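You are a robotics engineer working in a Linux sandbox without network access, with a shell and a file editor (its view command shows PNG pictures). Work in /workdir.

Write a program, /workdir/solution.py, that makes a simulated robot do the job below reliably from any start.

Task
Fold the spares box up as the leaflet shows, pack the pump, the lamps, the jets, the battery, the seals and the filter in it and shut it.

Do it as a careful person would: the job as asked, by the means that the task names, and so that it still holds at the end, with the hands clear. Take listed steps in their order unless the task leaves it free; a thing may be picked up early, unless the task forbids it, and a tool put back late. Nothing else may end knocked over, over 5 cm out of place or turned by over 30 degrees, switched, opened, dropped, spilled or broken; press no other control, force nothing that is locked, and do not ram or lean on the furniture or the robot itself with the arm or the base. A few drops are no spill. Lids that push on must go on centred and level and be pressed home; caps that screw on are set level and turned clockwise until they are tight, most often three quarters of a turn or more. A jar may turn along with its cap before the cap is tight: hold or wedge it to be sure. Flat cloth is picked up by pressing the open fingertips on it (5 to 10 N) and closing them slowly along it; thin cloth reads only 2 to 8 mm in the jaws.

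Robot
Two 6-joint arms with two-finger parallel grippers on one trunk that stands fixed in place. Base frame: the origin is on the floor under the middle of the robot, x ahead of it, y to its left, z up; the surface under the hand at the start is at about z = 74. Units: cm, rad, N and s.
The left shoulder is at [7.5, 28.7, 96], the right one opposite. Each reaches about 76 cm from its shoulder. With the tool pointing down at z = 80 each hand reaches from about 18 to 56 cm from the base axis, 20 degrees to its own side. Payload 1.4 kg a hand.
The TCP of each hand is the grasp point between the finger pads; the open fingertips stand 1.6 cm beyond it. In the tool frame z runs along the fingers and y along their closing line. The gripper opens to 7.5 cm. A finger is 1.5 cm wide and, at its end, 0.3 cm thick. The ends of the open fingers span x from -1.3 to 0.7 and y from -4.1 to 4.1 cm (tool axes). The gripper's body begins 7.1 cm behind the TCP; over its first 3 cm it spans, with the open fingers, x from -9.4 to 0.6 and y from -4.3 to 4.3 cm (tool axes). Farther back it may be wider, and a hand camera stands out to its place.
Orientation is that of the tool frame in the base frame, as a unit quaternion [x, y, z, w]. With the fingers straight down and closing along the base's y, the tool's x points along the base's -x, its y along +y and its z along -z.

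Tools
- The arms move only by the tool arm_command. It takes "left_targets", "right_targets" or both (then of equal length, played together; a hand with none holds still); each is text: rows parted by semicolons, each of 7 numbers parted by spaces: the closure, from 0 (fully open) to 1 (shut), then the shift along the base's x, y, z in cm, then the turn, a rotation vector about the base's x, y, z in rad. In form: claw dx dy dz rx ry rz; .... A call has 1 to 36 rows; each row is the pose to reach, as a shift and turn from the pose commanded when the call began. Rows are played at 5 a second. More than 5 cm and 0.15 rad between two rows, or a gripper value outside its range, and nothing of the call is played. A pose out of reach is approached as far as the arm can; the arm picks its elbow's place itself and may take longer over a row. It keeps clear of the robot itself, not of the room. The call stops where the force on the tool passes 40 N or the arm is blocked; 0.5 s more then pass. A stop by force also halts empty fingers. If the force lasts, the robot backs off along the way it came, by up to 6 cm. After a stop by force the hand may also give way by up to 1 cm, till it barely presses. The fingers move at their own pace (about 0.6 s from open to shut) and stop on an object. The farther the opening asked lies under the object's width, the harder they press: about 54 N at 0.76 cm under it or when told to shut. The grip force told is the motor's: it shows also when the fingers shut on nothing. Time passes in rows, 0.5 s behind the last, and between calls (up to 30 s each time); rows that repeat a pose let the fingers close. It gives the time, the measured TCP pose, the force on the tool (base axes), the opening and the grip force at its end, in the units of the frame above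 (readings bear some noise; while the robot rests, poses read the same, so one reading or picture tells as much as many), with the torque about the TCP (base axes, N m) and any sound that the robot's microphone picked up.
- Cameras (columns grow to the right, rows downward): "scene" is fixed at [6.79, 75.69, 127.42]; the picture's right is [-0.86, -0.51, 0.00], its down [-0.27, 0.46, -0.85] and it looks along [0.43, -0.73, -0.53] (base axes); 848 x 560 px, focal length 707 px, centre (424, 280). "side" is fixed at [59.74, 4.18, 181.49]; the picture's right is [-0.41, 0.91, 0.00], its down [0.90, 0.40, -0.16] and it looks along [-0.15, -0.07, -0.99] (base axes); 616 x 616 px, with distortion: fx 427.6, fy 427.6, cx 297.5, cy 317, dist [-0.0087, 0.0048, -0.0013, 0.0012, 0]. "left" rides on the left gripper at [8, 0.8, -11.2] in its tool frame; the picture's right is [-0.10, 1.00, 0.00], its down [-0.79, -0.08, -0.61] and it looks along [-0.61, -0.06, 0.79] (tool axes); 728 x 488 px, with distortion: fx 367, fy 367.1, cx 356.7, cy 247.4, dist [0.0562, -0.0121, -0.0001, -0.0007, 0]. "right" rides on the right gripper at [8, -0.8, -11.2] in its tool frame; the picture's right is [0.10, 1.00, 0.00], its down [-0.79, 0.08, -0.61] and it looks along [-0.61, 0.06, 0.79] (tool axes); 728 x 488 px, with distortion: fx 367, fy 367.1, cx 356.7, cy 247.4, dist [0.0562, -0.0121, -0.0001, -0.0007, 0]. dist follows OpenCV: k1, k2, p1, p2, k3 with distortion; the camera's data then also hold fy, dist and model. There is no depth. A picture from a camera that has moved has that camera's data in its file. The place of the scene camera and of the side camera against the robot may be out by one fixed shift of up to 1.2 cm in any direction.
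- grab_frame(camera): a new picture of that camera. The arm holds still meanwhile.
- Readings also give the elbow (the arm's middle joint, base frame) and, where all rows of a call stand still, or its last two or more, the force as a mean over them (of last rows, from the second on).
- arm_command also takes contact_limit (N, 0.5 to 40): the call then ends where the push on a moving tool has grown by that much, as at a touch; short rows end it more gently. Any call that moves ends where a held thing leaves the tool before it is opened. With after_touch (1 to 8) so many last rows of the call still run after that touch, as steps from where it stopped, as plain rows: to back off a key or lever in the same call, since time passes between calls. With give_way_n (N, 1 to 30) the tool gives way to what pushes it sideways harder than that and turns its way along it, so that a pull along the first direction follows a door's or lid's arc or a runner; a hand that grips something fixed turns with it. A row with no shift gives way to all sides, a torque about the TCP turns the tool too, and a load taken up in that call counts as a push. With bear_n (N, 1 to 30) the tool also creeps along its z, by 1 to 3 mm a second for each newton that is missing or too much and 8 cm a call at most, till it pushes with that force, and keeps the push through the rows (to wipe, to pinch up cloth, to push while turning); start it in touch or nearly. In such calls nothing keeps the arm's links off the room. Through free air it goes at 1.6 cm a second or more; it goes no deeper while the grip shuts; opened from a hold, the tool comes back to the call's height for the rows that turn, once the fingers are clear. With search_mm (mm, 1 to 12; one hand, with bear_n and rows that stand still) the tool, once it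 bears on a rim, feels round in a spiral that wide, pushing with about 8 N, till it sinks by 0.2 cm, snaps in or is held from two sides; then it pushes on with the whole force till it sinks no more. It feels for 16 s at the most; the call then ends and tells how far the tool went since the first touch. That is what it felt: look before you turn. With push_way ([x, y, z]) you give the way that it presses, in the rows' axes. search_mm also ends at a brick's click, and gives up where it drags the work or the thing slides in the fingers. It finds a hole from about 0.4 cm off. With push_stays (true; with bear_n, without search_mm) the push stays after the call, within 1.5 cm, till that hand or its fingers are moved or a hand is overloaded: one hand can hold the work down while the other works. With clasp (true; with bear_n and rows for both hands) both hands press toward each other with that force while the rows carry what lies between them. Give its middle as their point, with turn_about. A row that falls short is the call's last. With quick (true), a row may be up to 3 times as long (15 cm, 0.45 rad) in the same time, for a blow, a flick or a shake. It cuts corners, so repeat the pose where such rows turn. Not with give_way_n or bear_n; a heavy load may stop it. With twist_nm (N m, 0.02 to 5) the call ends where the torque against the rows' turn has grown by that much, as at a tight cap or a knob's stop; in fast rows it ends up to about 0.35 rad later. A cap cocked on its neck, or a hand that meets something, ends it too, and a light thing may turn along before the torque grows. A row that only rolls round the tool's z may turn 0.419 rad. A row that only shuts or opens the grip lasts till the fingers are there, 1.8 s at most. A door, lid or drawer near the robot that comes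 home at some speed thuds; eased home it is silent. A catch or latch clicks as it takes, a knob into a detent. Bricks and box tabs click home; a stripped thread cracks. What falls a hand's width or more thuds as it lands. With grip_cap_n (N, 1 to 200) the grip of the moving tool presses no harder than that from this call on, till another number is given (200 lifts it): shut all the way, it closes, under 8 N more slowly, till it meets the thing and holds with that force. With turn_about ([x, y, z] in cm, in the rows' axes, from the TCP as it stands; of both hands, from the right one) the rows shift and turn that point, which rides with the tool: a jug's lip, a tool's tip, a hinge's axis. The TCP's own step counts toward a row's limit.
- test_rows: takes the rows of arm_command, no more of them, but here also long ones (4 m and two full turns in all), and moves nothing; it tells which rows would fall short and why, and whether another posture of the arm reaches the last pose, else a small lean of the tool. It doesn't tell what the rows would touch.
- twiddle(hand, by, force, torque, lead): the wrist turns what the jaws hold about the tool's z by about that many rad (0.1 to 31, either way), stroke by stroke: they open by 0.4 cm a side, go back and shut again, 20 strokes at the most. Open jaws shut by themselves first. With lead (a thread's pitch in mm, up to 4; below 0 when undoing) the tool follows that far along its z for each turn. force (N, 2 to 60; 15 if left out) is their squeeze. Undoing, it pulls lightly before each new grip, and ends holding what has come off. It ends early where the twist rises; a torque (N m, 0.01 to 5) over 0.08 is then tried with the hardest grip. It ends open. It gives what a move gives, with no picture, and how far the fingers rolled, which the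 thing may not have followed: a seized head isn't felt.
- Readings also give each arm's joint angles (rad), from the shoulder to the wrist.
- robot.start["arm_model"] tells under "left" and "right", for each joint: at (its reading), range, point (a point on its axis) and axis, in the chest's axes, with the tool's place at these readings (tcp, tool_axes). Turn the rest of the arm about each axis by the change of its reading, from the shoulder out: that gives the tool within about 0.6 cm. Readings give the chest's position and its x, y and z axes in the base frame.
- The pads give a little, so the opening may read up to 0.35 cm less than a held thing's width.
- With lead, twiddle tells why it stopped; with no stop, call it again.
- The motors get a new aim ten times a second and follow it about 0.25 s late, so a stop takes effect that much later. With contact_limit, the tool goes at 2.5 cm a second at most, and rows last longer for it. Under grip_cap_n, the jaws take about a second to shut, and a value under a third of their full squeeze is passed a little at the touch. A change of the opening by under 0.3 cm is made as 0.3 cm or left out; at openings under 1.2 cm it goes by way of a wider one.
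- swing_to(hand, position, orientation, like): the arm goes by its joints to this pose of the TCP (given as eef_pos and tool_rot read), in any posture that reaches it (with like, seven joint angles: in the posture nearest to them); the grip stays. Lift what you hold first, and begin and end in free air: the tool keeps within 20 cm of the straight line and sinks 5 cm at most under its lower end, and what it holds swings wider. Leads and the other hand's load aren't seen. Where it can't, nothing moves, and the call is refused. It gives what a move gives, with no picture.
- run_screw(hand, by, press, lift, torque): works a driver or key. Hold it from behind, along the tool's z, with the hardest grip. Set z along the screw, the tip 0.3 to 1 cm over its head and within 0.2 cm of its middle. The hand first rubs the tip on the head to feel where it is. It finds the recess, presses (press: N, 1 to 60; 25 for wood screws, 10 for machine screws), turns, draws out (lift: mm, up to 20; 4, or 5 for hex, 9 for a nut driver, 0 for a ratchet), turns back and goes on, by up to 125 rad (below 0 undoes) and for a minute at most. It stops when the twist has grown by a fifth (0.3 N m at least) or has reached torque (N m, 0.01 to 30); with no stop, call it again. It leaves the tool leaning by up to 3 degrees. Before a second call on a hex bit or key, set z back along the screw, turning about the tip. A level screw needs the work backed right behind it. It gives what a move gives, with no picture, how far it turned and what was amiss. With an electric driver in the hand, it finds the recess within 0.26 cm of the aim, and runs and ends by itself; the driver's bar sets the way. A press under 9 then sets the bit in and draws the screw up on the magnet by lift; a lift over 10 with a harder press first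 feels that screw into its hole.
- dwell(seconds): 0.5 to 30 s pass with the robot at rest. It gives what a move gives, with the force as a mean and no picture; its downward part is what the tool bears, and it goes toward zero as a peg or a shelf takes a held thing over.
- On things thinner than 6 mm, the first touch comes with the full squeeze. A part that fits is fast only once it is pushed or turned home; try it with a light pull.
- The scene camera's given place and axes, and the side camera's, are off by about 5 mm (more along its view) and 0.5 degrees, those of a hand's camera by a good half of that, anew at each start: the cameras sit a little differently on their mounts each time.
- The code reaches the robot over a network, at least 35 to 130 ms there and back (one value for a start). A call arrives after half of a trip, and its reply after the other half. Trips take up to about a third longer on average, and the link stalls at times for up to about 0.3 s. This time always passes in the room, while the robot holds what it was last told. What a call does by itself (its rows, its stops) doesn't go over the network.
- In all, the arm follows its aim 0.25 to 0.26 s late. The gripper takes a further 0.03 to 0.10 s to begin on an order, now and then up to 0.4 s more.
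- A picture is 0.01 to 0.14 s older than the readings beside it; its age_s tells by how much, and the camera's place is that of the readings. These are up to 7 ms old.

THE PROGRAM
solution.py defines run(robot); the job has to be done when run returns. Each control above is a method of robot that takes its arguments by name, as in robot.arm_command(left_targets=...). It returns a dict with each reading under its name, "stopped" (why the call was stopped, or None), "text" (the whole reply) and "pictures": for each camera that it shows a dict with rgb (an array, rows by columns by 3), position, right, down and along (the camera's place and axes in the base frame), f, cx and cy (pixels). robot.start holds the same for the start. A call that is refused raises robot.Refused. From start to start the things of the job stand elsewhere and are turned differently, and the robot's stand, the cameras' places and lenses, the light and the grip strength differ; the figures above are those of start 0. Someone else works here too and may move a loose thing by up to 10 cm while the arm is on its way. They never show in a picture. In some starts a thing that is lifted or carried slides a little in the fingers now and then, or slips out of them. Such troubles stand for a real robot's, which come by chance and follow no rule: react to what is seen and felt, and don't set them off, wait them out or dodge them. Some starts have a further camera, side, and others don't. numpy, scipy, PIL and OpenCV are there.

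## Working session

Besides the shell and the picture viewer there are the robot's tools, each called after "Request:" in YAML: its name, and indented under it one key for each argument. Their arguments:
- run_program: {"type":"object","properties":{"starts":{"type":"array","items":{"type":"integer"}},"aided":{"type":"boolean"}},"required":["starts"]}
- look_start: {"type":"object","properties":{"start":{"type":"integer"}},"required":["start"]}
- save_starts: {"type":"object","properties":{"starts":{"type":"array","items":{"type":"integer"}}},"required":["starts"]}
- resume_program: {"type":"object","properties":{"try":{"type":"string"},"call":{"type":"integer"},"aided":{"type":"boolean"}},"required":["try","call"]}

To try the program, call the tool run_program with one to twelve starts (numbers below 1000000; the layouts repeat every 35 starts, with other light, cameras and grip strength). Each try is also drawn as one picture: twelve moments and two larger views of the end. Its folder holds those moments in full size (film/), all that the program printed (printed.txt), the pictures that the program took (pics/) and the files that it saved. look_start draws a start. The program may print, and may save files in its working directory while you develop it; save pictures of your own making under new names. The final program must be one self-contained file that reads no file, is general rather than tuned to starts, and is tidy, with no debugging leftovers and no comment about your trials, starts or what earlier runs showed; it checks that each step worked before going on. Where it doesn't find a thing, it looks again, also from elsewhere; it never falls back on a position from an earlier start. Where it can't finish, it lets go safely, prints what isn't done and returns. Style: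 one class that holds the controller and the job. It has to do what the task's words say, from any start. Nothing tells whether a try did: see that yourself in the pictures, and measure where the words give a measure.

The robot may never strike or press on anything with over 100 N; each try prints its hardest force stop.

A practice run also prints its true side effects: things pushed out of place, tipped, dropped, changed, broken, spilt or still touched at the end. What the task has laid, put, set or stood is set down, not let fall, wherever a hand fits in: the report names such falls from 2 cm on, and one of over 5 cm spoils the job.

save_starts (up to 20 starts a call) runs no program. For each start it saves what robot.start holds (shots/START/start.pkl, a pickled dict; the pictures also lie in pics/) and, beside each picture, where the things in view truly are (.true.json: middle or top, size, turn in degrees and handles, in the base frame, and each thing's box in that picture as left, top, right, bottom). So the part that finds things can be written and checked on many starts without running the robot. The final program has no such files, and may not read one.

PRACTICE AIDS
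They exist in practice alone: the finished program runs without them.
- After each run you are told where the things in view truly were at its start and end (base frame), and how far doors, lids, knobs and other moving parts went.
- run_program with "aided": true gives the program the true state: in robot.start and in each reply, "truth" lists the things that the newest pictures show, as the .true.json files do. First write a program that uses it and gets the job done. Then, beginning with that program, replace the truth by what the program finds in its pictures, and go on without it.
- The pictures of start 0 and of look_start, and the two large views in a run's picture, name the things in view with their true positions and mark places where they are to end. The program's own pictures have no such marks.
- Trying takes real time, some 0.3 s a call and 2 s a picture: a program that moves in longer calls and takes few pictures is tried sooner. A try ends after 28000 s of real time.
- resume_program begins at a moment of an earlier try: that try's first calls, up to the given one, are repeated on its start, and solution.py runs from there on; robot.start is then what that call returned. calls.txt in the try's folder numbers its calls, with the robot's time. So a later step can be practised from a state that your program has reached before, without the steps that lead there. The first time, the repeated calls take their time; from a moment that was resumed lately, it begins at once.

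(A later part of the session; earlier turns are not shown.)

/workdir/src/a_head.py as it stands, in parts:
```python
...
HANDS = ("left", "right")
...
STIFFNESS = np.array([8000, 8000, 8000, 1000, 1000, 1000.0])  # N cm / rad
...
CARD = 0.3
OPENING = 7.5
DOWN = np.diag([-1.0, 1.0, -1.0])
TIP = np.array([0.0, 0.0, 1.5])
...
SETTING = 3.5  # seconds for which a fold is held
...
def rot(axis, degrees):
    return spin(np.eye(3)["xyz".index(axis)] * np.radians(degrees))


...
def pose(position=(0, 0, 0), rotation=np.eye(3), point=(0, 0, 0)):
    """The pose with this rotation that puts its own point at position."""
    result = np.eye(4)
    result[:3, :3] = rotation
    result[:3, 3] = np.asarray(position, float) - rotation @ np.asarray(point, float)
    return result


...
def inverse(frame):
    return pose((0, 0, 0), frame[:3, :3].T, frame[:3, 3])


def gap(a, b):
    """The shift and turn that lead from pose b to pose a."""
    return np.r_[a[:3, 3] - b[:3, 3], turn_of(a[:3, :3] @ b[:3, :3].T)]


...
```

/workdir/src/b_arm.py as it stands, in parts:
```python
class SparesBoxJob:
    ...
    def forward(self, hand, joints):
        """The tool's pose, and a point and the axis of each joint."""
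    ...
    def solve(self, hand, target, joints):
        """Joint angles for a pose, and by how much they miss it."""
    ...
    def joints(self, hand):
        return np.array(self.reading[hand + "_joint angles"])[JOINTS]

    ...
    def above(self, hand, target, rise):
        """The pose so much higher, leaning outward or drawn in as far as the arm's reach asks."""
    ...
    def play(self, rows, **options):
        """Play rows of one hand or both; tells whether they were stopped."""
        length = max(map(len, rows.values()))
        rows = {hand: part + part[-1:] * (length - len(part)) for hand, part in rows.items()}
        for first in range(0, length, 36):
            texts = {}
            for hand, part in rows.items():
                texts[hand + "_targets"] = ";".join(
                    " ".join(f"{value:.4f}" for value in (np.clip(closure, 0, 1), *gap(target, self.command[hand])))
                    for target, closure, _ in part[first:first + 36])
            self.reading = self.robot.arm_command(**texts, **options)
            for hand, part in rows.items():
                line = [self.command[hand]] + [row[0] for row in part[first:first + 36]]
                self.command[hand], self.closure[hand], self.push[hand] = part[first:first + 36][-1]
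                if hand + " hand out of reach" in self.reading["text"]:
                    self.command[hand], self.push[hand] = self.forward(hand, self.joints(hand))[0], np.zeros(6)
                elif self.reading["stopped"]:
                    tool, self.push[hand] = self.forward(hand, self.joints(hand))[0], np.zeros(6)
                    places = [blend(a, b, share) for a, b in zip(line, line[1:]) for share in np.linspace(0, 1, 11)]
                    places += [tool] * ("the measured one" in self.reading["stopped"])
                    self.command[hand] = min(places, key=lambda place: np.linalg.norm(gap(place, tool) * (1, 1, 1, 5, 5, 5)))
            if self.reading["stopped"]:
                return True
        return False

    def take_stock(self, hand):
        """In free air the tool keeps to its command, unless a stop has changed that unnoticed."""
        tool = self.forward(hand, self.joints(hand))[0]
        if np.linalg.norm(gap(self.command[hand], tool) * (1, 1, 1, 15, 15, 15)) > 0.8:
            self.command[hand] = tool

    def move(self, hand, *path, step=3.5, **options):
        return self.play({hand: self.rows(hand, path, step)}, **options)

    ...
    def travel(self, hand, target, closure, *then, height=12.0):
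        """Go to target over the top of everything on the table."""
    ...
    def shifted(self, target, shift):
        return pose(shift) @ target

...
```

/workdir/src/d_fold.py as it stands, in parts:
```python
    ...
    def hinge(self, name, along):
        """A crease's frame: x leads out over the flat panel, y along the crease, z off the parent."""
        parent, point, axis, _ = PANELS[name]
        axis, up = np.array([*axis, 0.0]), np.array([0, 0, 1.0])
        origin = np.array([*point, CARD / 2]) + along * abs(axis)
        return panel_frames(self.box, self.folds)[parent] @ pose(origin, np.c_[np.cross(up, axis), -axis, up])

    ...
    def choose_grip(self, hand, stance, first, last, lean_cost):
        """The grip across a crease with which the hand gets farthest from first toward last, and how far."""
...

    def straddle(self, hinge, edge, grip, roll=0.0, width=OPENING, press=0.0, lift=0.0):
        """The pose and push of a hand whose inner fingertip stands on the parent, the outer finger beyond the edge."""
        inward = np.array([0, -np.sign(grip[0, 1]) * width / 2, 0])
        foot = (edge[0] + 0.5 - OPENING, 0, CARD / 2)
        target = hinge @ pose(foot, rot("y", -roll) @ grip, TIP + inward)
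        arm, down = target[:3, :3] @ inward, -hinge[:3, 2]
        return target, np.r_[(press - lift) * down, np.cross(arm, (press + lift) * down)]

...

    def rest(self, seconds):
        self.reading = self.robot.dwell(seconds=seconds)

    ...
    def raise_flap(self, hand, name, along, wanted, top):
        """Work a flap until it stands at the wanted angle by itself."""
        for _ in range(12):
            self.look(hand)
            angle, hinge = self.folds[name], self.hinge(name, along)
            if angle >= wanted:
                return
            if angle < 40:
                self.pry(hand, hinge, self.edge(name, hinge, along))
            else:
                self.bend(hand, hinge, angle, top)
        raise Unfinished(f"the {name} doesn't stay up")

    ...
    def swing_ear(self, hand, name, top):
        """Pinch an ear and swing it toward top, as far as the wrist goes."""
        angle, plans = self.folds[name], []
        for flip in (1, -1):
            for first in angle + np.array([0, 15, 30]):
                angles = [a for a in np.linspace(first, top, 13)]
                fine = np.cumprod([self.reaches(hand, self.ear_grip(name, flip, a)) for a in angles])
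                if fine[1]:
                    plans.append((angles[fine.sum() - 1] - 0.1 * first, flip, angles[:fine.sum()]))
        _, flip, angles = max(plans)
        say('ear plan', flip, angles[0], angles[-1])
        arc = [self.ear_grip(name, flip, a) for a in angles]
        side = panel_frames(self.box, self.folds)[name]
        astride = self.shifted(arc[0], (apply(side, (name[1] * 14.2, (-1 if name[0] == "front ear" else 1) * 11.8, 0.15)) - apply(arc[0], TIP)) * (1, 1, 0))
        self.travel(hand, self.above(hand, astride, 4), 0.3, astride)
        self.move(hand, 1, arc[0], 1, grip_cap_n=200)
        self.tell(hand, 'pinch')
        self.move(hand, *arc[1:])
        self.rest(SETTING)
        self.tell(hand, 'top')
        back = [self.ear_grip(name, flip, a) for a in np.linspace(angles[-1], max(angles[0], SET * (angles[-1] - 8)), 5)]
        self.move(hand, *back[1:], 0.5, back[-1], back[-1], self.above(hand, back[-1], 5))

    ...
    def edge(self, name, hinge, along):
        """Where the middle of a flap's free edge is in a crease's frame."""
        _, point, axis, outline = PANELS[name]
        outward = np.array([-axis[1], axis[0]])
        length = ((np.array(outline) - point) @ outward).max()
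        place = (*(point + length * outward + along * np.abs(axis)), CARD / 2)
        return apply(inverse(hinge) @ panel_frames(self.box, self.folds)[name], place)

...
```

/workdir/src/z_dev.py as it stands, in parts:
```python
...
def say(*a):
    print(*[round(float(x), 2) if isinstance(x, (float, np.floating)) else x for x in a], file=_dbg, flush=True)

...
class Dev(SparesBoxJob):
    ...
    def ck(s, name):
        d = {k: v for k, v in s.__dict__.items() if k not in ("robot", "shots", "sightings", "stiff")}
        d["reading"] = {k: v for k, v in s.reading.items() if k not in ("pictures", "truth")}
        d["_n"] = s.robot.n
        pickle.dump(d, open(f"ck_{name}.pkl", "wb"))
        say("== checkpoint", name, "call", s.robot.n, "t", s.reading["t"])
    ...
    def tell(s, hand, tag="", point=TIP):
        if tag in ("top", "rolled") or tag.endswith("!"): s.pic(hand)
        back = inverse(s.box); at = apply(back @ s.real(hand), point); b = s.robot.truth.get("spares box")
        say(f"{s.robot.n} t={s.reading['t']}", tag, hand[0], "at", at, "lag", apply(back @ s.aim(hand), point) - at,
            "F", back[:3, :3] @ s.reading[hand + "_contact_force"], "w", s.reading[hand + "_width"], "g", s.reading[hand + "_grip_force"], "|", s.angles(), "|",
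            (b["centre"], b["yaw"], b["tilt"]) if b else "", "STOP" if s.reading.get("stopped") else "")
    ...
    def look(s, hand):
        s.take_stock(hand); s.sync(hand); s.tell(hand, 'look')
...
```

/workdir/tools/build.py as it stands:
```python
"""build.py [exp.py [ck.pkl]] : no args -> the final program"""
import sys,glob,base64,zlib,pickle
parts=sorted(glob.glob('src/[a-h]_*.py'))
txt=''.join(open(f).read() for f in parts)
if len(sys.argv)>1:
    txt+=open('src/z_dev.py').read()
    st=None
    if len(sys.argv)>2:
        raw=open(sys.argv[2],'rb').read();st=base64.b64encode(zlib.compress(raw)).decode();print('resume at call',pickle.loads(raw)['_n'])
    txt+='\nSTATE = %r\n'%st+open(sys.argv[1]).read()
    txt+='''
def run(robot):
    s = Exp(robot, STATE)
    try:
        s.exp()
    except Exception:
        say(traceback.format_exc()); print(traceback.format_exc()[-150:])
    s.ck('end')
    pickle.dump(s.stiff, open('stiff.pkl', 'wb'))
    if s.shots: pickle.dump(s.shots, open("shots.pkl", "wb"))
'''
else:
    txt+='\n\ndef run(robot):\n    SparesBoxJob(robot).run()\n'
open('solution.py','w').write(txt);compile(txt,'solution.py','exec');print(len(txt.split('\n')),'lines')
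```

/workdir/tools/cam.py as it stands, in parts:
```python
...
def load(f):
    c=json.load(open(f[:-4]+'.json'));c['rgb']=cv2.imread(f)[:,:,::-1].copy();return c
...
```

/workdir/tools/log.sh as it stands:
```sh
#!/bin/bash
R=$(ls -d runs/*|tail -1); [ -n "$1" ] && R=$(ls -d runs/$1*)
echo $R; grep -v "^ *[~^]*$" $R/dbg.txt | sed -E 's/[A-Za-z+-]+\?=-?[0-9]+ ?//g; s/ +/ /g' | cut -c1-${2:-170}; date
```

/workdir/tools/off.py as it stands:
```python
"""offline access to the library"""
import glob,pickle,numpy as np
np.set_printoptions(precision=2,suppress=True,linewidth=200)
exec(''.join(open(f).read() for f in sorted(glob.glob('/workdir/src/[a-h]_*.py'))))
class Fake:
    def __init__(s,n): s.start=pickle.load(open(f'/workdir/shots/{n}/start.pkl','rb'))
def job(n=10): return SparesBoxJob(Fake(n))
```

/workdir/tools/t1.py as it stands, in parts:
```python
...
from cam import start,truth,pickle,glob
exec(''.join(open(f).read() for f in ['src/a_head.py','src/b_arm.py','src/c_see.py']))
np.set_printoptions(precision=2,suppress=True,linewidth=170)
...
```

```bash
cd /workdir && tools/log.sh "" 110 | grep -v look
```

```text
runs/049_start10
TRIAL ('wing', 1) 14 22 46.0 0.0
288 t=446.8 bite! l at [11.53 22.37 0.04] lag [-1.09 0.11 -0.11] F [ 1.97 0.37 22.7 ] w 4.71 g 10.3 | B-=82 B+
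 roll 0.3 w 4.68 g 8.8 th 4.8 Fz 21.1
 roll 6.1 w 4.29 g 14.5 th 10.7 Fz 18.8
 roll 11.2 w 4.21 g 9.8 th 15.5 Fz 18.2
 roll 16.3 w 4.19 g 8.7 th 21.1 Fz 18.1
 roll 21.6 w 4.19 g 8.7 th 26.5 Fz 18.6
 roll 30.1 w 4.16 g 7.8 th 35.1 Fz 17.7
 ! stopped 301 stopped in row 4 (left hand): the arm was blocked; the commanded pose is now the measured one
 roll 40.8 w 3.59 g 0.0 th 16.1 Fz 0.4
TRIAL ('wing', 1) 14 22 46.0 0.0
309 t=466.3 bite! l at [11.49 22.77 0. ] lag [-1.15 -0.29 -0.07] F [ 1.78 -0.46 20.4 ] w 4.45 g 12.5 | B+=87 W
 roll 0.6 w 4.42 g 10.7 th 20.7 Fz 21.2
 roll 5.5 w 4.42 g 9.0 th 26.1 Fz 17.0
 roll 10.6 w 4.08 g 13.0 th 30.9 Fz 15.9
 roll 16.3 w 4.06 g 12.4 th 36.7 Fz 17.8
 roll 21.9 w 4.03 g 11.2 th 42.9 Fz 18.2
 roll 29.8 w 4.0 g 10.0 th 51.1 Fz 17.1
 ! stopped 322 stopped in row 4 (left hand): the arm was blocked (hand on something outside); the commanded po
 roll 41.3 w 3.51 g 0.1 th 27.0 Fz -0.4
TRIAL flap 14 22 46.0 0.0
330 t=489.2 bite! l at [ 0.22 31.11 0.24] lag [-0.61 -0.45 -0.1 ] F [ 0.07 0.21 21.8 ] w 4.71 g 10.8 | B-=81 B
 roll -0.5 w 4.71 g 10.2 th 1.8 Fz 20.5
 roll 5.1 w 4.68 g 9.3 th 7.9 Fz 17.2
 roll 10.3 w 4.19 g 10.8 th 13.0 Fz 14.1
 roll 15.9 w 4.19 g 10.2 th 18.5 Fz 18.6
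 roll 21.4 w 4.19 g 9.7 th 24.2 Fz 15.6
 roll 29.6 w 4.16 g 9.4 th 32.4 Fz 18.7
 roll 37.3 w 4.16 g 9.3 th 40.1 Fz 18.3
 roll 45.5 w 4.13 g 15.7 th 48.5 Fz 19.6
TRIAL flap 14 22 46.0 0.0
353 t=508.9 bite! l at [ 0.24 31.05 0.24] lag [-0.63 -0.53 -0.1 ] F [ 0.15 -0.38 21.4 ] w 4.45 g 9.1 | B-=81 f
 roll -0.3 w 4.29 g 9.3 th 23.0 Fz 19.0
 roll 5.1 w 3.98 g 11.7 th 29.4 Fz 18.9
 roll 10.1 w 3.95 g 10.7 th 34.7 Fz 16.4
 roll 16.0 w 3.93 g 9.9 th 41.0 Fz 19.0
 roll 21.7 w 3.93 g 9.0 th 46.8 Fz 18.2
 roll 29.5 w 3.85 g 14.3 th 55.2 Fz 17.4
 roll 37.3 w 3.82 g 12.4 th 63.4 Fz 21.0
 roll 45.0 w 3.77 g 10.0 th 71.8 Fz 18.0
TRIAL ('wing', -1) 14 22 46.0 0.0
376 t=532.5 bite! l at [-11.82 22.33 0.4 ] lag [-1.32 0.43 -0.46] F [-1.36 -0.39 22.1 ] w 5.02 g 9.7 | B-=81 f
 roll 1.1 w 4.99 g 9.4 th 4.3 Fz 21.5
 roll 6.2 w 4.99 g 7.7 th 10.0 Fz 17.3
 roll 10.4 w 4.94 g 6.8 th 15.0 Fz 18.0
 roll 16.6 w 4.81 g 0.0 th 3.5 Fz 18.5
TRIAL ('wing', -1) 14 22 46.0 0.0
391 t=545.8 bite! l at [-11.86 22.31 0.39] lag [-1.27 0.45 -0.46] F [-2.02 0.03 24. ] w 5.04 g 13.5 | W-=5 B-=
 roll 0.9 w 5.02 g 12.8 th 9.1 Fz 20.2
 roll 6.0 w 5.02 g 12.3 th 13.4 Fz 18.9
 roll 11.0 w 4.99 g 11.3 th 16.6 Fz 18.2
 roll 16.5 w 4.97 g 8.9 th 23.2 Fz 17.4
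 roll 22.4 w 4.91 g 6.0 th 29.6 Fz 18.2
 roll 30.2 w 4.73 g 0.0 th 10.6 Fz 17.7
== checkpoint end call 404 t 555.6
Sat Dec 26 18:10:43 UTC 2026
```

```bash
cd /workdir
python3 - <<'E'
p='src/d_fold.py';t=open(p).read()
a=t.index('    def straddle(');b=t.index('    def rest(')
t=t[:a]+'''    def straddle(self, hinge, grip, roll, width, press=0.0, lift=0.0):
        """The pose and push of a hand whose inner fingertip stands beside a crease, the outer finger beyond the flap."""
        inward = np.array([0, -np.sign(grip[0, 1]) * width / 2, 0])
        target = hinge @ pose((-0.6, 0, CARD / 2), rot("y", -roll) @ grip, TIP + inward)
        arm, down = target[:3, :3] @ inward, -hinge[:3, :3] @ rot("y", -roll / 2)[:, 2]
        return target, np.r_[(press - lift) * down, np.cross(arm, (press + lift) * down)]

    def pry(self, hand, hinge, edge, squeeze=14):
        """Raise a low flap: one fingertip holds its parent down, the other drags its edge up as the hand rolls."""
        def at(*stance):
            return self.straddle(hinge, grip, *stance)

        wide, span = edge[0] + 1.4, edge[0] + 0.1
        grip, roll = self.choose_grip(hand, lambda grip, a: self.straddle(hinge, grip, a, span)[0], -3.3, 46, 0.6)
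        say('pry', roll, np.degrees(np.arccos(-grip[2,2])))
        start = at(-3.3, wide)[0]
        self.travel(hand, self.shifted(start, (0, 0, 2 + edge[2])), 1 - wide / OPENING)
        self.move(hand, self.shifted(start, (0, 0, -0.6)), at(-3.3, wide, 17, -5), step=1.2)
        self.move(hand, 1 - (span - 1.8) / OPENING, at(-3.3, span, 17, -5), step=0.3, grip_cap_n=squeeze)
        self.rest(0.7)
        self.tell(hand, 'bite')
        if not self.move(hand, at(0, span, 22, 1), at(15, span, 21, 3), at(roll, span - 0.3, 17, 3), step=0.5):
            self.rest(2.5 if self.reading[hand + "_grip_force"] > 3 else 0.5)
        self.tell(hand, 'rolled')
        self.move(hand, 1 - wide / OPENING, at(roll / 2, wide, 6), at(0, wide)[0], self.above(hand, start, 7))

'''+t[b:]
t=t.replace("        self.move(hand, *arc[1:])\n        self.rest(SETTING)\n        self.tell(hand, 'top')\n        back","        self.move(hand, *[(target, (0, 0, -4)) for target in arc[1:]])\n        self.rest(SETTING)\n        self.tell(hand, 'top')\n        back")
open(p,'w').write(t)
E
cat > exp/x17.py <<'E'
class Exp(Dev):
    def limits(s,h):
        q0=s.solve(h,s.command[h],s.joints(h))[0];lo,hi=s.chain[h]['range'].T
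        for j,e in ((2,0),(3,1),(3,0),(4,0),(4,1),(5,0),(5,1)):
            out=[]
            rows=[]
            for m in (0.2,0.12,0.09,0.07,0.05,0.035,0.02,0.005):
                q=q0.copy();q[j]=(hi[j]-m) if e else (lo[j]+m+0.15*(j==2))
                if j==3 and e: q[1]+=0.3
                rows.append(q)
            rows=[q0+f*(rows[0]-q0) for f in np.linspace(0.1,0.9,9)]+rows
            r=s.robot.test_rows(**{h+'_targets':';'.join(' '.join('%.4f'%v for v in (0,*gap(s.forward(h,q)[0],s.command[h]))) for q in rows)})
            say(j,e,r['text'][:160].replace('\n',' '))
    def exp(s):
        h='right';s.look(h);say([k for k in s.reading][11:])
        s.move('left',pose((28,44,96),DOWN));s.limits('left')
        up=s.box@pose((0,-7.8,3.0),DOWN@rot('z',0),TIP)
        s.travel(h,s.above(h,up,4.5),0.4,up);s.move(h,1,grip_cap_n=30)
        goal=pose((36.5,2,74),rot('z',-5));there=goal@inverse(s.box)@up
        s.move(h,there,step=2);s.move(h,0.4,there,there,s.above(h,there,5.5));s.look(h)
        s.move(h,pose((28,-30,94),DOWN))
        for side in (1,-1):
            s.swing_ear('left',('back ear',side),152);s.look('left')
        s.ck('ears')
        h='left'
        for side in (1,-1):
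            s.raise_flap(h,('wing',side),22.5,86,160);s.ck('wing%d'%side)
        s.raise_flap(h,'flap',0,80,160);s.ck('flap')
E
sed -i 's/for _ in range(12):/for _ in range(7):/' src/d_fold.py
python3 tools/build.py exp/x17.py runs/045_start10/ck_end.pkl
```

```text
resume at call 252
1040 lines
```

Request:
resume_program:
  try: "runs/045_start10"
  call: 252
  aided: true

```text
start 10: the program ran to its end; ended at 423 s after 30 calls; force stops 0; side effects: none; picture: runs/050_start10/film.png
truly, at the start (base frame, cm): spares box middle [34.9, 1.3, 74.1], turned -9.0 degrees; pump middle [64.8, 42.1, 75.0], turned -92.0 degrees; spares box inside top [34.9, 1.5, 74.3], turned -9.0 degrees; lamps middle [21.8, 36.0, 74.8], turned 100.0 degrees; jets middle [48.6, 41.2, 74.9], turned -56.0 degrees; battery middle [47.7, -23.5, 75.0], turned -49.0 degrees; seals middle [22.6, -26.4, 74.8], turned 124.0 degrees; filter middle [32.2, -39.1, 75.0], turned -131.0 degrees; spares box left back ear middle [23.9, 13.9, 74.1], turned to 0.0 degrees (shut 90.0, open 0.0); spares box back wall middle [36.5, 12.0, 74.1], turned to -0.0 degrees (shut 90.0, open 0.0); spares box left lid wing middle [26.5, 24.3, 74.1], turned to 0.0 degrees (shut 90.0, open 0.0); spares box lid middle [38.1, 22.2, 74.1], turned to 0.0 degrees (shut 90.0, open 0.0); spares box left side middle [22.2, 3.3, 74.1], turned to 0.0 degrees (shut 90.0, open 0.0); spares box lid flap middle [39.6, 32.0, 74.1], turned to 0.0 degrees (shut 90.0, open 0.0); spares box right back ear middle [49.2, 10.0, 74.1], turned to 0.0 degrees (shut 90.0, open 0.0); spares box right lid wing middle [49.7, 20.8, 74.1], turned to 0.0 degrees (shut 90.0, open 0.0)
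truly, at the end (base frame, cm): spares box middle [28.6, -3.5, 74.1], turned -52.0 degrees; pump middle [64.8, 42.1, 75.0], turned -92.0 degrees; spares box inside top [28.7, -3.4, 74.3], turned -52.0 degrees; lamps middle [21.8, 36.0, 74.8], turned 100.0 degrees; jets middle [48.6, 41.2, 74.9], turned -56.0 degrees; battery middle [48.1, -23.8, 75.0], turned -53.0 degrees; seals middle [22.6, -26.4, 74.8], turned 124.0 degrees; filter middle [32.2, -39.1, 75.0], turned -131.0 degrees; spares box left back ear middle [31.5, 8.8, 76.8], turned to 48.9 degrees (shut 90.0, open 0.0); spares box back wall middle [37.2, 3.1, 74.1], turned to -0.0 degrees (shut 90.0, open 0.0); spares box left side middle [22.4, 4.6, 76.8], turned to 90.2 degrees (shut 90.0, open 0.0); spares box left lid wing middle [38.4, 18.9, 74.2], turned to 0.3 degrees (shut 90.0, open 0.0); spares box lid middle [45.3, 9.4, 74.1], turned to -0.0 degrees (shut 90.0, open 0.0); spares box right back ear middle [39.8, -4.1, 76.8], turned to 75.6 degrees (shut 90.0, open 0.0); spares box wall top middle [22.4, -8.3, 79.5], turned to 85.6 degrees (shut 90.0, open 0.0); spares box inner wall middle [22.7, -8.0, 76.9], turned to 93.6 degrees (shut 90.0, open 0.0)
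truly, parts that move: spares box left back ear turns from 90 (shut) to 0 (open) degrees: 0 at the start, -3.8 to 108.4 on the way, 48.9 at the end; spares box back wall turns from 90 (shut) to 0 (open) degrees: -0 at the start, -0 to 4.9 on the way, -0 at the end; spares box left lid wing turns from 90 (shut) to 0 (open) degrees: 0 at the start, 0 to 0.3 on the way, 0.3 at the end; spares box lid turns from 90 (shut) to 0 (open) degrees: 0 at the start, 0 to 0.6 on the way, -0 at the end; spares box left side turns from 90 (shut) to 0 (open) degrees: 0 at the start, 0 to 90.2 on the way, 90.2 at the end; spares box lid flap turns from 90 (shut) to 0 (open) degrees: 0 at the start, 0 to 0.1 on the way, 0 at the end; spares box right back ear turns from 90 (shut) to 0 (open) degrees: 0 at the start, -10.7 to 132.4 on the way, 75.6 at the end; spares box right lid wing turns from 90 (shut) to 0 (open) degrees: 0 at the start, 0 to 1.3 on the way, 1.3 at the end
 in way
    raise Unfinished(f"the {hand} hand can't reach {np.round(target[:3, 3])}")
<run_path>.Unfinished: the left hand can't reach [53. -0. 77.]
```

```bash
cd /workdir && tools/log.sh "" 190 | sed -E 's/lag \[[^]]*\] //; s/ (top|in|fr|S\+|S-|F\+|F-)=[0-9]+//g'
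```

```text
runs/050_start10
253 t=371.9 look r at [-0.23 -7.75 11.55] F [0.5 0.04 0.7 ] w 0.21 g 0.1 | B+=-10 B-=-4 | ([39.0, -0.6, 74.2], -5.0, 0) 
['right_eef_pos', 'right_tool_rot', 'right_contact_force', 'right_moment', 'right_width', 'right_grip_force', 'right_joint angles', 'right_elbow', "left joints allow a turn about the tool's 
2 0 every row is in reach
 ! 256 left hand would fall short: row 17 (row 17: joint 4 at its end (1 is at the shoulder); short by 0.4 cm and 0.017 rad; no clear posture reaches the last pose from here; it does with th
3 1 left hand would fall short: row 17 (row 17: joint 4 at its end (1 is at the shoulder); short by 0.4 cm and 0.017 rad; no clear posture reaches the last pose fro
 ! 257 left hand would fall short: row 15, 16, 17 (row 15: joint 4 at its end (1 is at the shoulder); short by 0.4 cm and 0.017 rad; no clear posture reaches the last pose from here; it does
3 0 left hand would fall short: row 15, 16, 17 (row 15: joint 4 at its end (1 is at the shoulder); short by 0.4 cm and 0.017 rad; no clear posture reaches the last 
4 0 every row is in reach
4 1 every row is in reach
 ! 260 left hand would fall short: row 11, 12, 13, 14, 15, 16, 17 (row 11: joint 4 at its end (1 is at the shoulder); short by 0.5 cm and 0.087 rad; no clear posture reaches the last pose fr
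5 0 left hand would fall short: row 11, 12, 13, 14, 15, 16, 17 (row 11: joint 4 at its end (1 is at the shoulder); short by 0.5 cm and 0.087 rad; no clear posture r
 ! 261 left hand would fall short: row 8, 9, 10, 11, 12, 13, 14, 15, 16, 17 (row 8: joint 4 at its end (1 is at the shoulder); short by 0.6 cm and 0.105 rad; no clear posture reaches the las
5 1 left hand would fall short: row 8, 9, 10, 11, 12, 13, 14, 15, 16, 17 (row 8: joint 4 at its end (1 is at the shoulder); short by 0.6 cm and 0.105 rad; no clear 
266 t=381.7 look r at [-0.5 -7.47 8.01] F [-0.32 0.17 -0.5 ] w 4.5 g 0.1 | B+=-10 B-=-4 | ([37.1, 1.7, 74.1], -6.0, 0) 
ear plan -1 -9.5 152.0
 ! 268 left hand out of reach, approached as far as the arm can: row 13 (row 13: joint 4 at its end (1 is at the shoulder); short by 0.6 cm and 0.035 rad)
269 t=389.4 pinch l at [11.72 12.42 5.28] F [ 1.07 -0.6 7.9 ] w 0.0 g 44.4 | B+=-11 bk=5 B-=-4 lid=1 W+=1 | ([37.2, 1.7, 75.5], -6.0, 6) 
272 t=399.1 top l at [6.86 4.63 1.78] F [-2.04 0.3 0.3 ] w 0.0 g 43.8 | B+=132 W+=1 | ([37.8, 0.5, 74.1], -7.0, 0) 
274 t=403.3 look l at [4.32 9.64 7.45] F [ 1.22 -0.04 -1. ] w 3.8 g 0.1 | B+=76 B-=-4 W+=1 | ([37.9, 0.1, 74.2], -8.0, 0) 
ear plan 1 -3.8 152.0
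276 t=409.2 pinch l at [-10.17 11.63 3.17] F [ 0.1 0.72 -1.6 ] w 0.21 g 57.0 | B+=76 B-=-4 | ([38.1, 0.1, 74.2], -8.0, 0) 
279 t=419.0 top l at [-8.32 4.1 3.38] F [ 0.56 -1.13 6. ] w 0.21 g 56.1 | B+=76 bk=1 B-=108 | ([29.1, -3.6, 74.3], -51.0, 1) 
281 t=423.2 look l at [-7.08 10.57 7.93] F [-0.97 -0.26 -1.7 ] w 3.69 g 0.1 | B+=76 B-=49 | ([28.6, -3.5, 74.1], -52.0, 0) 
== checkpoint ears call 281 t 423.2
282 t=423.2 look l at [-7.08 10.57 7.93] F [-0.97 -0.26 -1.7 ] w 3.69 g 0.1 | B+=76 B-=49 | ([28.6, -3.5, 74.1], -52.0, 0) 
pry 46.0 43.0
Traceback (most recent call last):
 File "solution.py", line 1034, in run
 s.exp()
 File "solution.py", line 1028, in exp
 s.raise_flap(h,('wing',side),22.5,86,160);s.ck('wing%d'%side)
 File "solution.py", line 807, in raise_flap
 self.pry(hand, hinge, self.edge(name, hinge, along))
 File "solution.py", line 767, in pry
 self.travel(hand, self.shifted(start, (0, 0, 2 + edge[2])), 1 - wide / OPENING)
 File "solution.py", line 435, in travel
 return self.move(hand, path[0], closure, *path[1:], target, *then)
 File "solution.py", line 423, in move
 return self.play({hand: self.rows(hand, path, step)}, **options)
 File "solution.py", line 363, in rows
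 way = self.way(hand, here, joints, target, step, change)
 File "solution.py", line 386, in way
 raise Unfinished(f"the {hand} hand can't reach {np.round(target[:3, 3])}")
<run_path>.Unfinished: the left hand can't reach [53. -0. 77.]
== checkpoint end call 282 t 423.2
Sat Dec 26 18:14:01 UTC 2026
```

```bash
cd /workdir && cat > exp/x19.py <<'E'
class Exp(Dev):
    def exp(s):
        h='left'
        s.move('left',pose((28,44,96),DOWN));s.move('right',pose((28,-30,94),DOWN))
        q0=s.solve(h,s.command[h],s.joints(h))[0];say(q0,s.joints(h),gap(s.command[h],s.forward(h,s.joints(h))[0]));say(s.chain[h]['range'].T)
        def test(q):
            rows=[q0+f*(q-q0) for f in np.linspace(0.1,1,10)]
            r=s.robot._r.test_rows(**{h+'_targets':';'.join(' '.join('%.4f'%v for v in (0,*gap(s.forward(h,x)[0],s.command[h]))) for x in rows)})
            return r['text']
        for j4 in (0.6,1.0,1.2,1.35,1.45):
            out=[]
            for j6 in (-2.0,-1.7,-1.4,-1.0,-0.5,0,0.5,1.0,1.4,1.7,2.0):
                q=np.array([0,0.75,1.4,j4,1.57,j6]);t=test(q)
                out.append('ok' if 'every row' in t else t[t.index('short:')+7:][:14])
            say(j4,out)
        say(t)
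E
python3 tools/build.py exp/x19.py runs/045_start10/ck_end.pkl
```

```text
resume at call 252
1028 lines
```

Request:
resume_program:
  try: "runs/045_start10"
  call: 252
  aided: true

```text
start 10: the program ran to its end; ended at 380 s after 57 calls; force stops 0; side effects: none; picture: runs/051_start10/film.png
truly, at the start (base frame, cm): spares box middle [34.9, 1.3, 74.1], turned -9.0 degrees; pump middle [64.8, 42.1, 75.0], turned -92.0 degrees; spares box inside top [34.9, 1.5, 74.3], turned -9.0 degrees; lamps middle [21.8, 36.0, 74.8], turned 100.0 degrees; jets middle [48.6, 41.2, 74.9], turned -56.0 degrees; battery middle [47.7, -23.5, 75.0], turned -49.0 degrees; seals middle [22.6, -26.4, 74.8], turned 124.0 degrees; filter middle [32.2, -39.1, 75.0], turned -131.0 degrees; spares box left back ear middle [23.9, 13.9, 74.1], turned to 0.0 degrees (shut 90.0, open 0.0); spares box back wall middle [36.5, 12.0, 74.1], turned to -0.0 degrees (shut 90.0, open 0.0); spares box left lid wing middle [26.5, 24.3, 74.1], turned to 0.0 degrees (shut 90.0, open 0.0); spares box lid middle [38.1, 22.2, 74.1], turned to 0.0 degrees (shut 90.0, open 0.0); spares box left side middle [22.2, 3.3, 74.1], turned to 0.0 degrees (shut 90.0, open 0.0); spares box lid flap middle [39.6, 32.0, 74.1], turned to 0.0 degrees (shut 90.0, open 0.0); spares box right back ear middle [49.2, 10.0, 74.1], turned to 0.0 degrees (shut 90.0, open 0.0); spares box right lid wing middle [49.7, 20.8, 74.1], turned to 0.0 degrees (shut 90.0, open 0.0)
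truly, at the end (base frame, cm): spares box middle [39.0, -0.6, 74.2], turned -5.0 degrees; pump middle [64.8, 42.1, 75.0], turned -92.0 degrees; spares box inside top [39.1, -0.4, 74.3], turned -5.0 degrees; lamps middle [21.8, 36.0, 74.8], turned 100.0 degrees; jets middle [48.6, 41.2, 74.9], turned -56.0 degrees; battery middle [48.1, -23.8, 75.0], turned -53.0 degrees; seals middle [22.6, -26.4, 74.8], turned 124.0 degrees; filter middle [32.2, -39.1, 75.0], turned -131.0 degrees; spares box wall top middle [38.3, -8.4, 79.5], turned to 85.8 degrees (shut 90.0, open 0.0); spares box lid flap middle [42.0, 30.2, 74.2], turned to 0.1 degrees (shut 90.0, open 0.0); spares box front wall middle [38.3, -8.7, 76.8], turned to 89.5 degrees (shut 90.0, open 0.0); spares box inner wall middle [38.3, -8.0, 76.9], turned to 93.4 degrees (shut 90.0, open 0.0); spares box left lid wing middle [29.4, 21.9, 74.2], turned to 0.3 degrees (shut 90.0, open 0.0); spares box lid middle [41.0, 20.4, 74.1], turned to 0.0 degrees (shut 90.0, open 0.0); spares box left side middle [28.9, 0.4, 76.8], turned to 89.0 degrees (shut 90.0, open 0.0); spares box left back ear middle [29.7, 11.1, 76.8], turned to -3.8 degrees (shut 90.0, open 0.0)
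truly, parts that move: spares box left back ear turns from 90 (shut) to 0 (open) degrees: 0 at the start, -3.8 to 0 on the way, -3.8 at the end; spares box back wall turns from 90 (shut) to 0 (open) degrees: -0 at the start, -0 to -0 on the way, -0 at the end; spares box left lid wing turns from 90 (shut) to 0 (open) degrees: 0 at the start, 0 to 0.3 on the way, 0.3 at the end; spares box lid turns from 90 (shut) to 0 (open) degrees: 0 at the start, 0 to 0 on the way, 0 at the end; spares box left side turns from 90 (shut) to 0 (open) degrees: 0 at the start, 0 to 89 on the way, 89 at the end; spares box lid flap turns from 90 (shut) to 0 (open) degrees: 0 at the start, 0 to 0.1 on the way, 0.1 at the end; spares box right back ear turns from 90 (shut) to 0 (open) degrees: 0 at the start, -9.5 to 0 on the way, -9.5 at the end; spares box right lid wing turns from 90 (shut) to 0 (open) degrees: 0 at the start, 0 to 0 on the way, 0 at the end
```

```bash
cd /workdir && tools/log.sh "" 400
```

```text
runs/051_start10
[-0.48 0.11 1.8 1.23 1.58 -0.5 ] [-0.3 -0.01 1.72 1.13 1.5 -0.31] [-6.47 5.22 -4.99 -0.01 0.31 0. ]
[[-2.58 -1.54 0.03 -1.54 0.03 -2.06]
 [ 3.02 2.06 3.05 1.54 3.11 2.06]]
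0.6 ['row 9, 10 (row', 'ok', 'ok', 'ok', 'ok', 'ok', 'ok', 'ok', 'ok', 'row 10 (row 10', 'row 9, 10 (row']
1.0 ['row 9, 10 (row', 'row 10 (row 10', 'ok', 'ok', 'ok', 'ok', 'ok', 'ok', 'row 10 (row 10', 'row 9, 10 (row', 'row 8, 9, 10 (']
1.2 ['row 8, 9, 10 (', 'row 9, 10 (row', 'ok', 'ok', 'ok', 'ok', 'ok', 'ok', 'row 9, 10 (row', 'row 8, 9, 10 (', 'row 7, 8, 9, 1']
1.35 ['row 7, 8, 9, 1', 'row 8, 9, 10 (', 'row 9, 10 (row', 'ok', 'ok', 'ok', 'ok', 'row 10 (row 10', 'row 8, 9, 10 (', 'row 7, 8, 9, 1', 'row 7, 8, 9, 1']
1.45 ['row 6, 7, 8, 9', 'row 7, 8, 9, 1', 'row 8, 9, 10 (', 'row 10 (row 10', 'ok', 'ok', 'ok', 'row 9, 10 (row', 'row 7, 8, 9, 1', 'row 7, 8, 9, 1', 'row 6, 7, 8, 9']
left hand would fall short: row 6, 7, 8, 9, 10 (row 6: joint 4 at its end (1 is at the shoulder); short by 1.1 cm and 0.087 rad; no clear posture reaches the last pose from here)
== checkpoint end call 254 t 377.2
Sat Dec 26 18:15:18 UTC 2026
```

```bash
cd /workdir
cat > tmp/t.py <<'E'
import sys;sys.path.insert(0,'tools')
from off import *
j=job(10)
for R in ('044','049','041'):
    S=pickle.load(open(glob.glob(f'runs/{R}*/stiff.pkl')[0],'rb'));E=[]
    for h,qc,q,F,M,fw,st in S:
        tool,points,axes=j.forward(h,q)
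        tau=((np.cross(tool[:3,3]-points,-np.array(F))-100*np.array(M))*axes).sum(1)
        est=j.forward(h,q+tau/STIFFNESS)[0];g=gap(est,j.forward(h,qc)[0])
        E.append(np.r_[g[:3],np.degrees(g[3:])])
        if R=='044':print(h,st,np.array(F),E[-1])
    E=np.array(E);print(R,len(E),np.median(abs(E),0),np.percentile(abs(E),95,axis=0))
E
python3 tmp/t.py
```

```text
left False [ 1.2 -1.  16.8] [-0.37  0.39  0.2   0.56  0.79  0.13]
right False [ 0.8 -2.2  7.9] [-0.36  0.17  0.49  0.29  1.13 -0.17]
left False [ 0.9  0.1 18. ] [-0.34  0.04  0.1  -0.19  0.72  0.15]
right False [1.5 1.7 3.9] [-0.7  -0.56  0.98 -1.34  1.66  0.23]
left False [ 0.7 -0.2 19. ] [-0.5   0.36 -0.07  0.62  0.87 -0.07]
right False [0.2 1.3 2.4] [ 0.32  0.29  0.57  0.61 -0.49 -0.04]
left False [ 0.3  0.1 17.5] [ 0.24 -0.32  0.28 -0.77 -0.61 -0.29]
right False [-1.2  0.8  2.5] [ 0.98  0.51  0.58  1.12 -1.56 -0.26]
left False [ 0.5 -0.7 18.2] [-0.4   0.48  0.03  0.86  0.73  0.09]
right False [1.2 1.7 1.6] [-0.71 -0.47  0.44 -1.49  1.91  0.21]
left False [-0.2 -0.7 17.8] [ 0.33  0.09  0.21  0.02 -0.75  0.09]
right False [-0.3  1.7 -1.7] [ 0.18 -0.44  0.13 -1.34 -0.15  0.18]
left True [-0.7 -0.7  0.5] [  6.68  -4.57   4.88  -9.73 -14.16   0.46]
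right True [-0.1  0.2 -0.5] [ 0.14 -0.14  0.09 -0.36 -0.29 -0.34]
left True [-0.1 -0.2 -0.2] [  6.42  -4.86   4.97 -10.3  -13.59   0.19]
right True [0.  0.4 0.6] [-0.16 -0.28 -0.18 -0.57  0.39  0.07]
left False [ 0.5  0.6 -0.5] [  6.46  -5.5    5.19 -11.62 -13.82  -0.32]
right False [1.5 1.4 0.3] [-1.24 -0.74 -0.22 -2.24  2.68  0.11]
left True [-0.2 -0.5 -0.5] [  6.71  -4.83   5.09 -10.3  -14.27   0.52]
right True [ 0.9  0.  -1.5] [-0.61 -0.11  0.29 -0.32  1.36  0.01]
left False [-1.2  0.2  0. ] [  7.37  -5.34   5.44 -11.38 -15.74   0.4 ]
right False [ 0.6  1.1 -0.9] [-0.39 -0.25  0.03 -0.31  1.    0.23]
left False [0.1 0.6 0.4] [  6.39  -5.27   4.98 -11.2  -13.59   0.11]
right False [-0.5 -0.4 16.7] [ 0.4   0.46  0.01  0.99 -0.93  0.08]
left False [ 1.  -0.9  0.4] [  5.48  -4.2    4.35  -8.95 -11.55   0.42]
right False [-0.3 -0.2 14.7] [ 0.12 -0.24 -0.05 -0.91 -0.6  -0.18]
left False [-1.1  0.2 -0.2] [  7.36  -5.51   5.52 -11.88 -15.65   0.43]
right False [ 0.8 -0.1 -1.6] [-0.52  0.14 -0.16  0.35  1.11  0.18]
044 28 [0.51 0.45 0.28 0.95 1.12 0.18] [ 7.14  5.44  5.35 11.54 15.16  0.45]
049 128 [0.51 0.26 0.32 0.53 0.96 0.48] [1.71 0.64 0.7  2.06 3.17 0.9 ]
041 158 [0.4  0.28 0.2  0.64 0.85 0.19] [1.22 1.13 0.75 2.59 3.17 0.68]
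```

```bash
cd /workdir && python3 - <<'E'
p='src/b_arm.py';t=open(p).read()
a=t.index('            for hand, part in rows.items():\n                line =');b=t.index('    def take_stock(')
t=t[:a]+'''            for hand, part in rows.items():
                self.command[hand], self.closure[hand], self.push[hand] = part[first:first + 36][-1]
            for hand in HANDS:
                if self.reading["stopped"] or hand + " hand out of reach" in self.reading["text"]:
                    self.command[hand], self.push[hand] = self.forward(hand, self.joints(hand))[0], np.zeros(6)
            if self.reading["stopped"]:
                return True
        return False

'''+t[b:]
open(p,'w').write(t)
p='src/d_fold.py';t=open(p).read()
t=t.replace("*[(target, (0, 0, -4)) for target in arc[1:]])\n        self.rest(SETTING)\n        self.tell(hand, 'top')\n        back","*arc[1:])\n        self.rest(SETTING)\n        self.tell(hand, 'top')\n        back")
open(p,'w').write(t)
E
cat > exp/x17.py <<'E'
class Exp(Dev):
    def exp(s):
        h='right';s.look(h);s.take_stock('left');say([k for k in s.reading][19:])
        s.move('left',pose((28,44,96),DOWN))
        up=s.box@pose((0,-7.8,3.0),DOWN@rot('z',0),TIP)
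        s.travel(h,s.above(h,up,4.5),0.4,up);s.move(h,1,grip_cap_n=30)
        goal=pose((36.5,2,74),rot('z',-5));there=goal@inverse(s.box)@up
        s.move(h,there,step=2);s.move(h,0.4,there,there,s.above(h,there,5.5));s.look(h)
        for side in (1,-1):
            T=s.box@pose((-7.5*side,-8.0,5.62),rot('z',75)@rot('y',-25)@DOWN,TIP+(0.6,0,0.1))
            s.travel(h,s.shifted(T,(0,0,1.5)),0.97,height=9)
            s.move(h,s.shifted(T,(0,0,-.3)),(T,(0,0,-14)),step=1.2);s.tell(h,'hold')
            s.swing_ear('left',('back ear',side),154);s.look('left')
            s.move('left',pose((32,26,92),DOWN))
            s.move(h,T,s.shifted(T,(0,0,3)))
        s.move(h,pose((28,-30,94),DOWN))
        s.ck('ears')
        h='left'
        for side in (1,-1):
            s.raise_flap(h,('wing',side),22.5,86,160);s.ck('wing%d'%side)
        s.raise_flap(h,'flap',0,80,160);s.ck('flap')
E
python3 tools/build.py exp/x17.py runs/045_start10/ck_end.pkl
cat > tools/lg.sh <<'E'
#!/bin/bash
# short log: no lag, and no angles of the names given in $2 (regex)
tools/log.sh "$1" 400 | sed -E "s/lag \[[^]]*\] //; s/ (${2:-none})=-?[0-9]+//g" | cut -c1-${3:-150}
E
chmod +x tools/lg.sh
```

```text
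resume at call 252
1028 lines
```

Request:
resume_program:
  try: "runs/045_start10"
  call: 252
  aided: true

```text
start 10: the program ran to its end; ended at 661 s after 134 calls; force stops 1, the hardest at 40 N; side effects: none; picture: runs/052_start10/film.png
truly, at the start (base frame, cm): spares box middle [34.9, 1.3, 74.1], turned -9.0 degrees; pump middle [64.8, 42.1, 75.0], turned -92.0 degrees; spares box inside top [34.9, 1.5, 74.3], turned -9.0 degrees; lamps middle [21.8, 36.0, 74.8], turned 100.0 degrees; jets middle [48.6, 41.2, 74.9], turned -56.0 degrees; battery middle [47.7, -23.5, 75.0], turned -49.0 degrees; seals middle [22.6, -26.4, 74.8], turned 124.0 degrees; filter middle [32.2, -39.1, 75.0], turned -131.0 degrees; spares box left back ear middle [23.9, 13.9, 74.1], turned to 0.0 degrees (shut 90.0, open 0.0); spares box back wall middle [36.5, 12.0, 74.1], turned to -0.0 degrees (shut 90.0, open 0.0); spares box left lid wing middle [26.5, 24.3, 74.1], turned to 0.0 degrees (shut 90.0, open 0.0); spares box lid middle [38.1, 22.2, 74.1], turned to 0.0 degrees (shut 90.0, open 0.0); spares box left side middle [22.2, 3.3, 74.1], turned to 0.0 degrees (shut 90.0, open 0.0); spares box lid flap middle [39.6, 32.0, 74.1], turned to 0.0 degrees (shut 90.0, open 0.0); spares box right back ear middle [49.2, 10.0, 74.1], turned to 0.0 degrees (shut 90.0, open 0.0); spares box right lid wing middle [49.7, 20.8, 74.1], turned to 0.0 degrees (shut 90.0, open 0.0)
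truly, at the end (base frame, cm): spares box middle [36.9, 2.3, 74.1], turned -4.0 degrees; pump middle [64.8, 42.1, 75.0], turned -92.0 degrees; spares box inside top [37.0, 2.4, 74.3], turned -4.0 degrees; lamps middle [21.8, 36.0, 74.8], turned 100.0 degrees; jets middle [48.6, 41.2, 74.9], turned -56.0 degrees; battery middle [48.1, -23.8, 75.0], turned -53.0 degrees; seals middle [22.6, -26.4, 74.8], turned 124.0 degrees; filter middle [32.2, -39.1, 75.0], turned -131.0 degrees; spares box left lid wing middle [28.3, 24.3, 76.2], turned to 82.3 degrees (shut 90.0, open 0.0); spares box lid middle [38.3, 23.4, 74.1], turned to -0.0 degrees (shut 90.0, open 0.0); spares box left back ear middle [30.2, 10.7, 76.9], turned to 86.9 degrees (shut 90.0, open 0.0); spares box lid flap middle [38.9, 33.2, 74.2], turned to 0.5 degrees (shut 90.0, open 0.0); spares box back wall middle [37.6, 13.1, 74.1], turned to 0.0 degrees (shut 90.0, open 0.0); spares box right lid wing middle [48.1, 23.1, 76.2], turned to 87.1 degrees (shut 90.0, open 0.0); spares box right back ear middle [44.7, 9.8, 76.9], turned to 87.1 degrees (shut 90.0, open 0.0); spares box left side middle [26.8, 2.9, 76.8], turned to 89.0 degrees (shut 90.0, open 0.0)
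truly, parts that move: spares box left back ear turns from 90 (shut) to 0 (open) degrees: 0 at the start, -3.8 to 152 on the way, 86.9 at the end; spares box back wall turns from 90 (shut) to 0 (open) degrees: -0 at the start, -0.8 to 0.1 on the way, 0 at the end; spares box left lid wing turns from 90 (shut) to 0 (open) degrees: 0 at the start, 0 to 139.4 on the way, 82.3 at the end; spares box lid turns from 90 (shut) to 0 (open) degrees: 0 at the start, -0.9 to 0.1 on the way, -0 at the end; spares box left side turns from 90 (shut) to 0 (open) degrees: 0 at the start, 0 to 89.7 on the way, 89 at the end; spares box lid flap turns from 90 (shut) to 0 (open) degrees: 0 at the start, 0 to 0.5 on the way, 0.5 at the end; spares box right back ear turns from 90 (shut) to 0 (open) degrees: 0 at the start, -9.9 to 152.4 on the way, 87.1 at the end; spares box right lid wing turns from 90 (shut) to 0 (open) degrees: 0 at the start, 0 to 151.7 on the way, 87.1 at the end
le "solution.py", line 805, in raise_flap
    raise Unfinished(f"the {name} doesn't stay up")
<run_path>.Unfinished: the ('wing', -1) doesn't stay up
```

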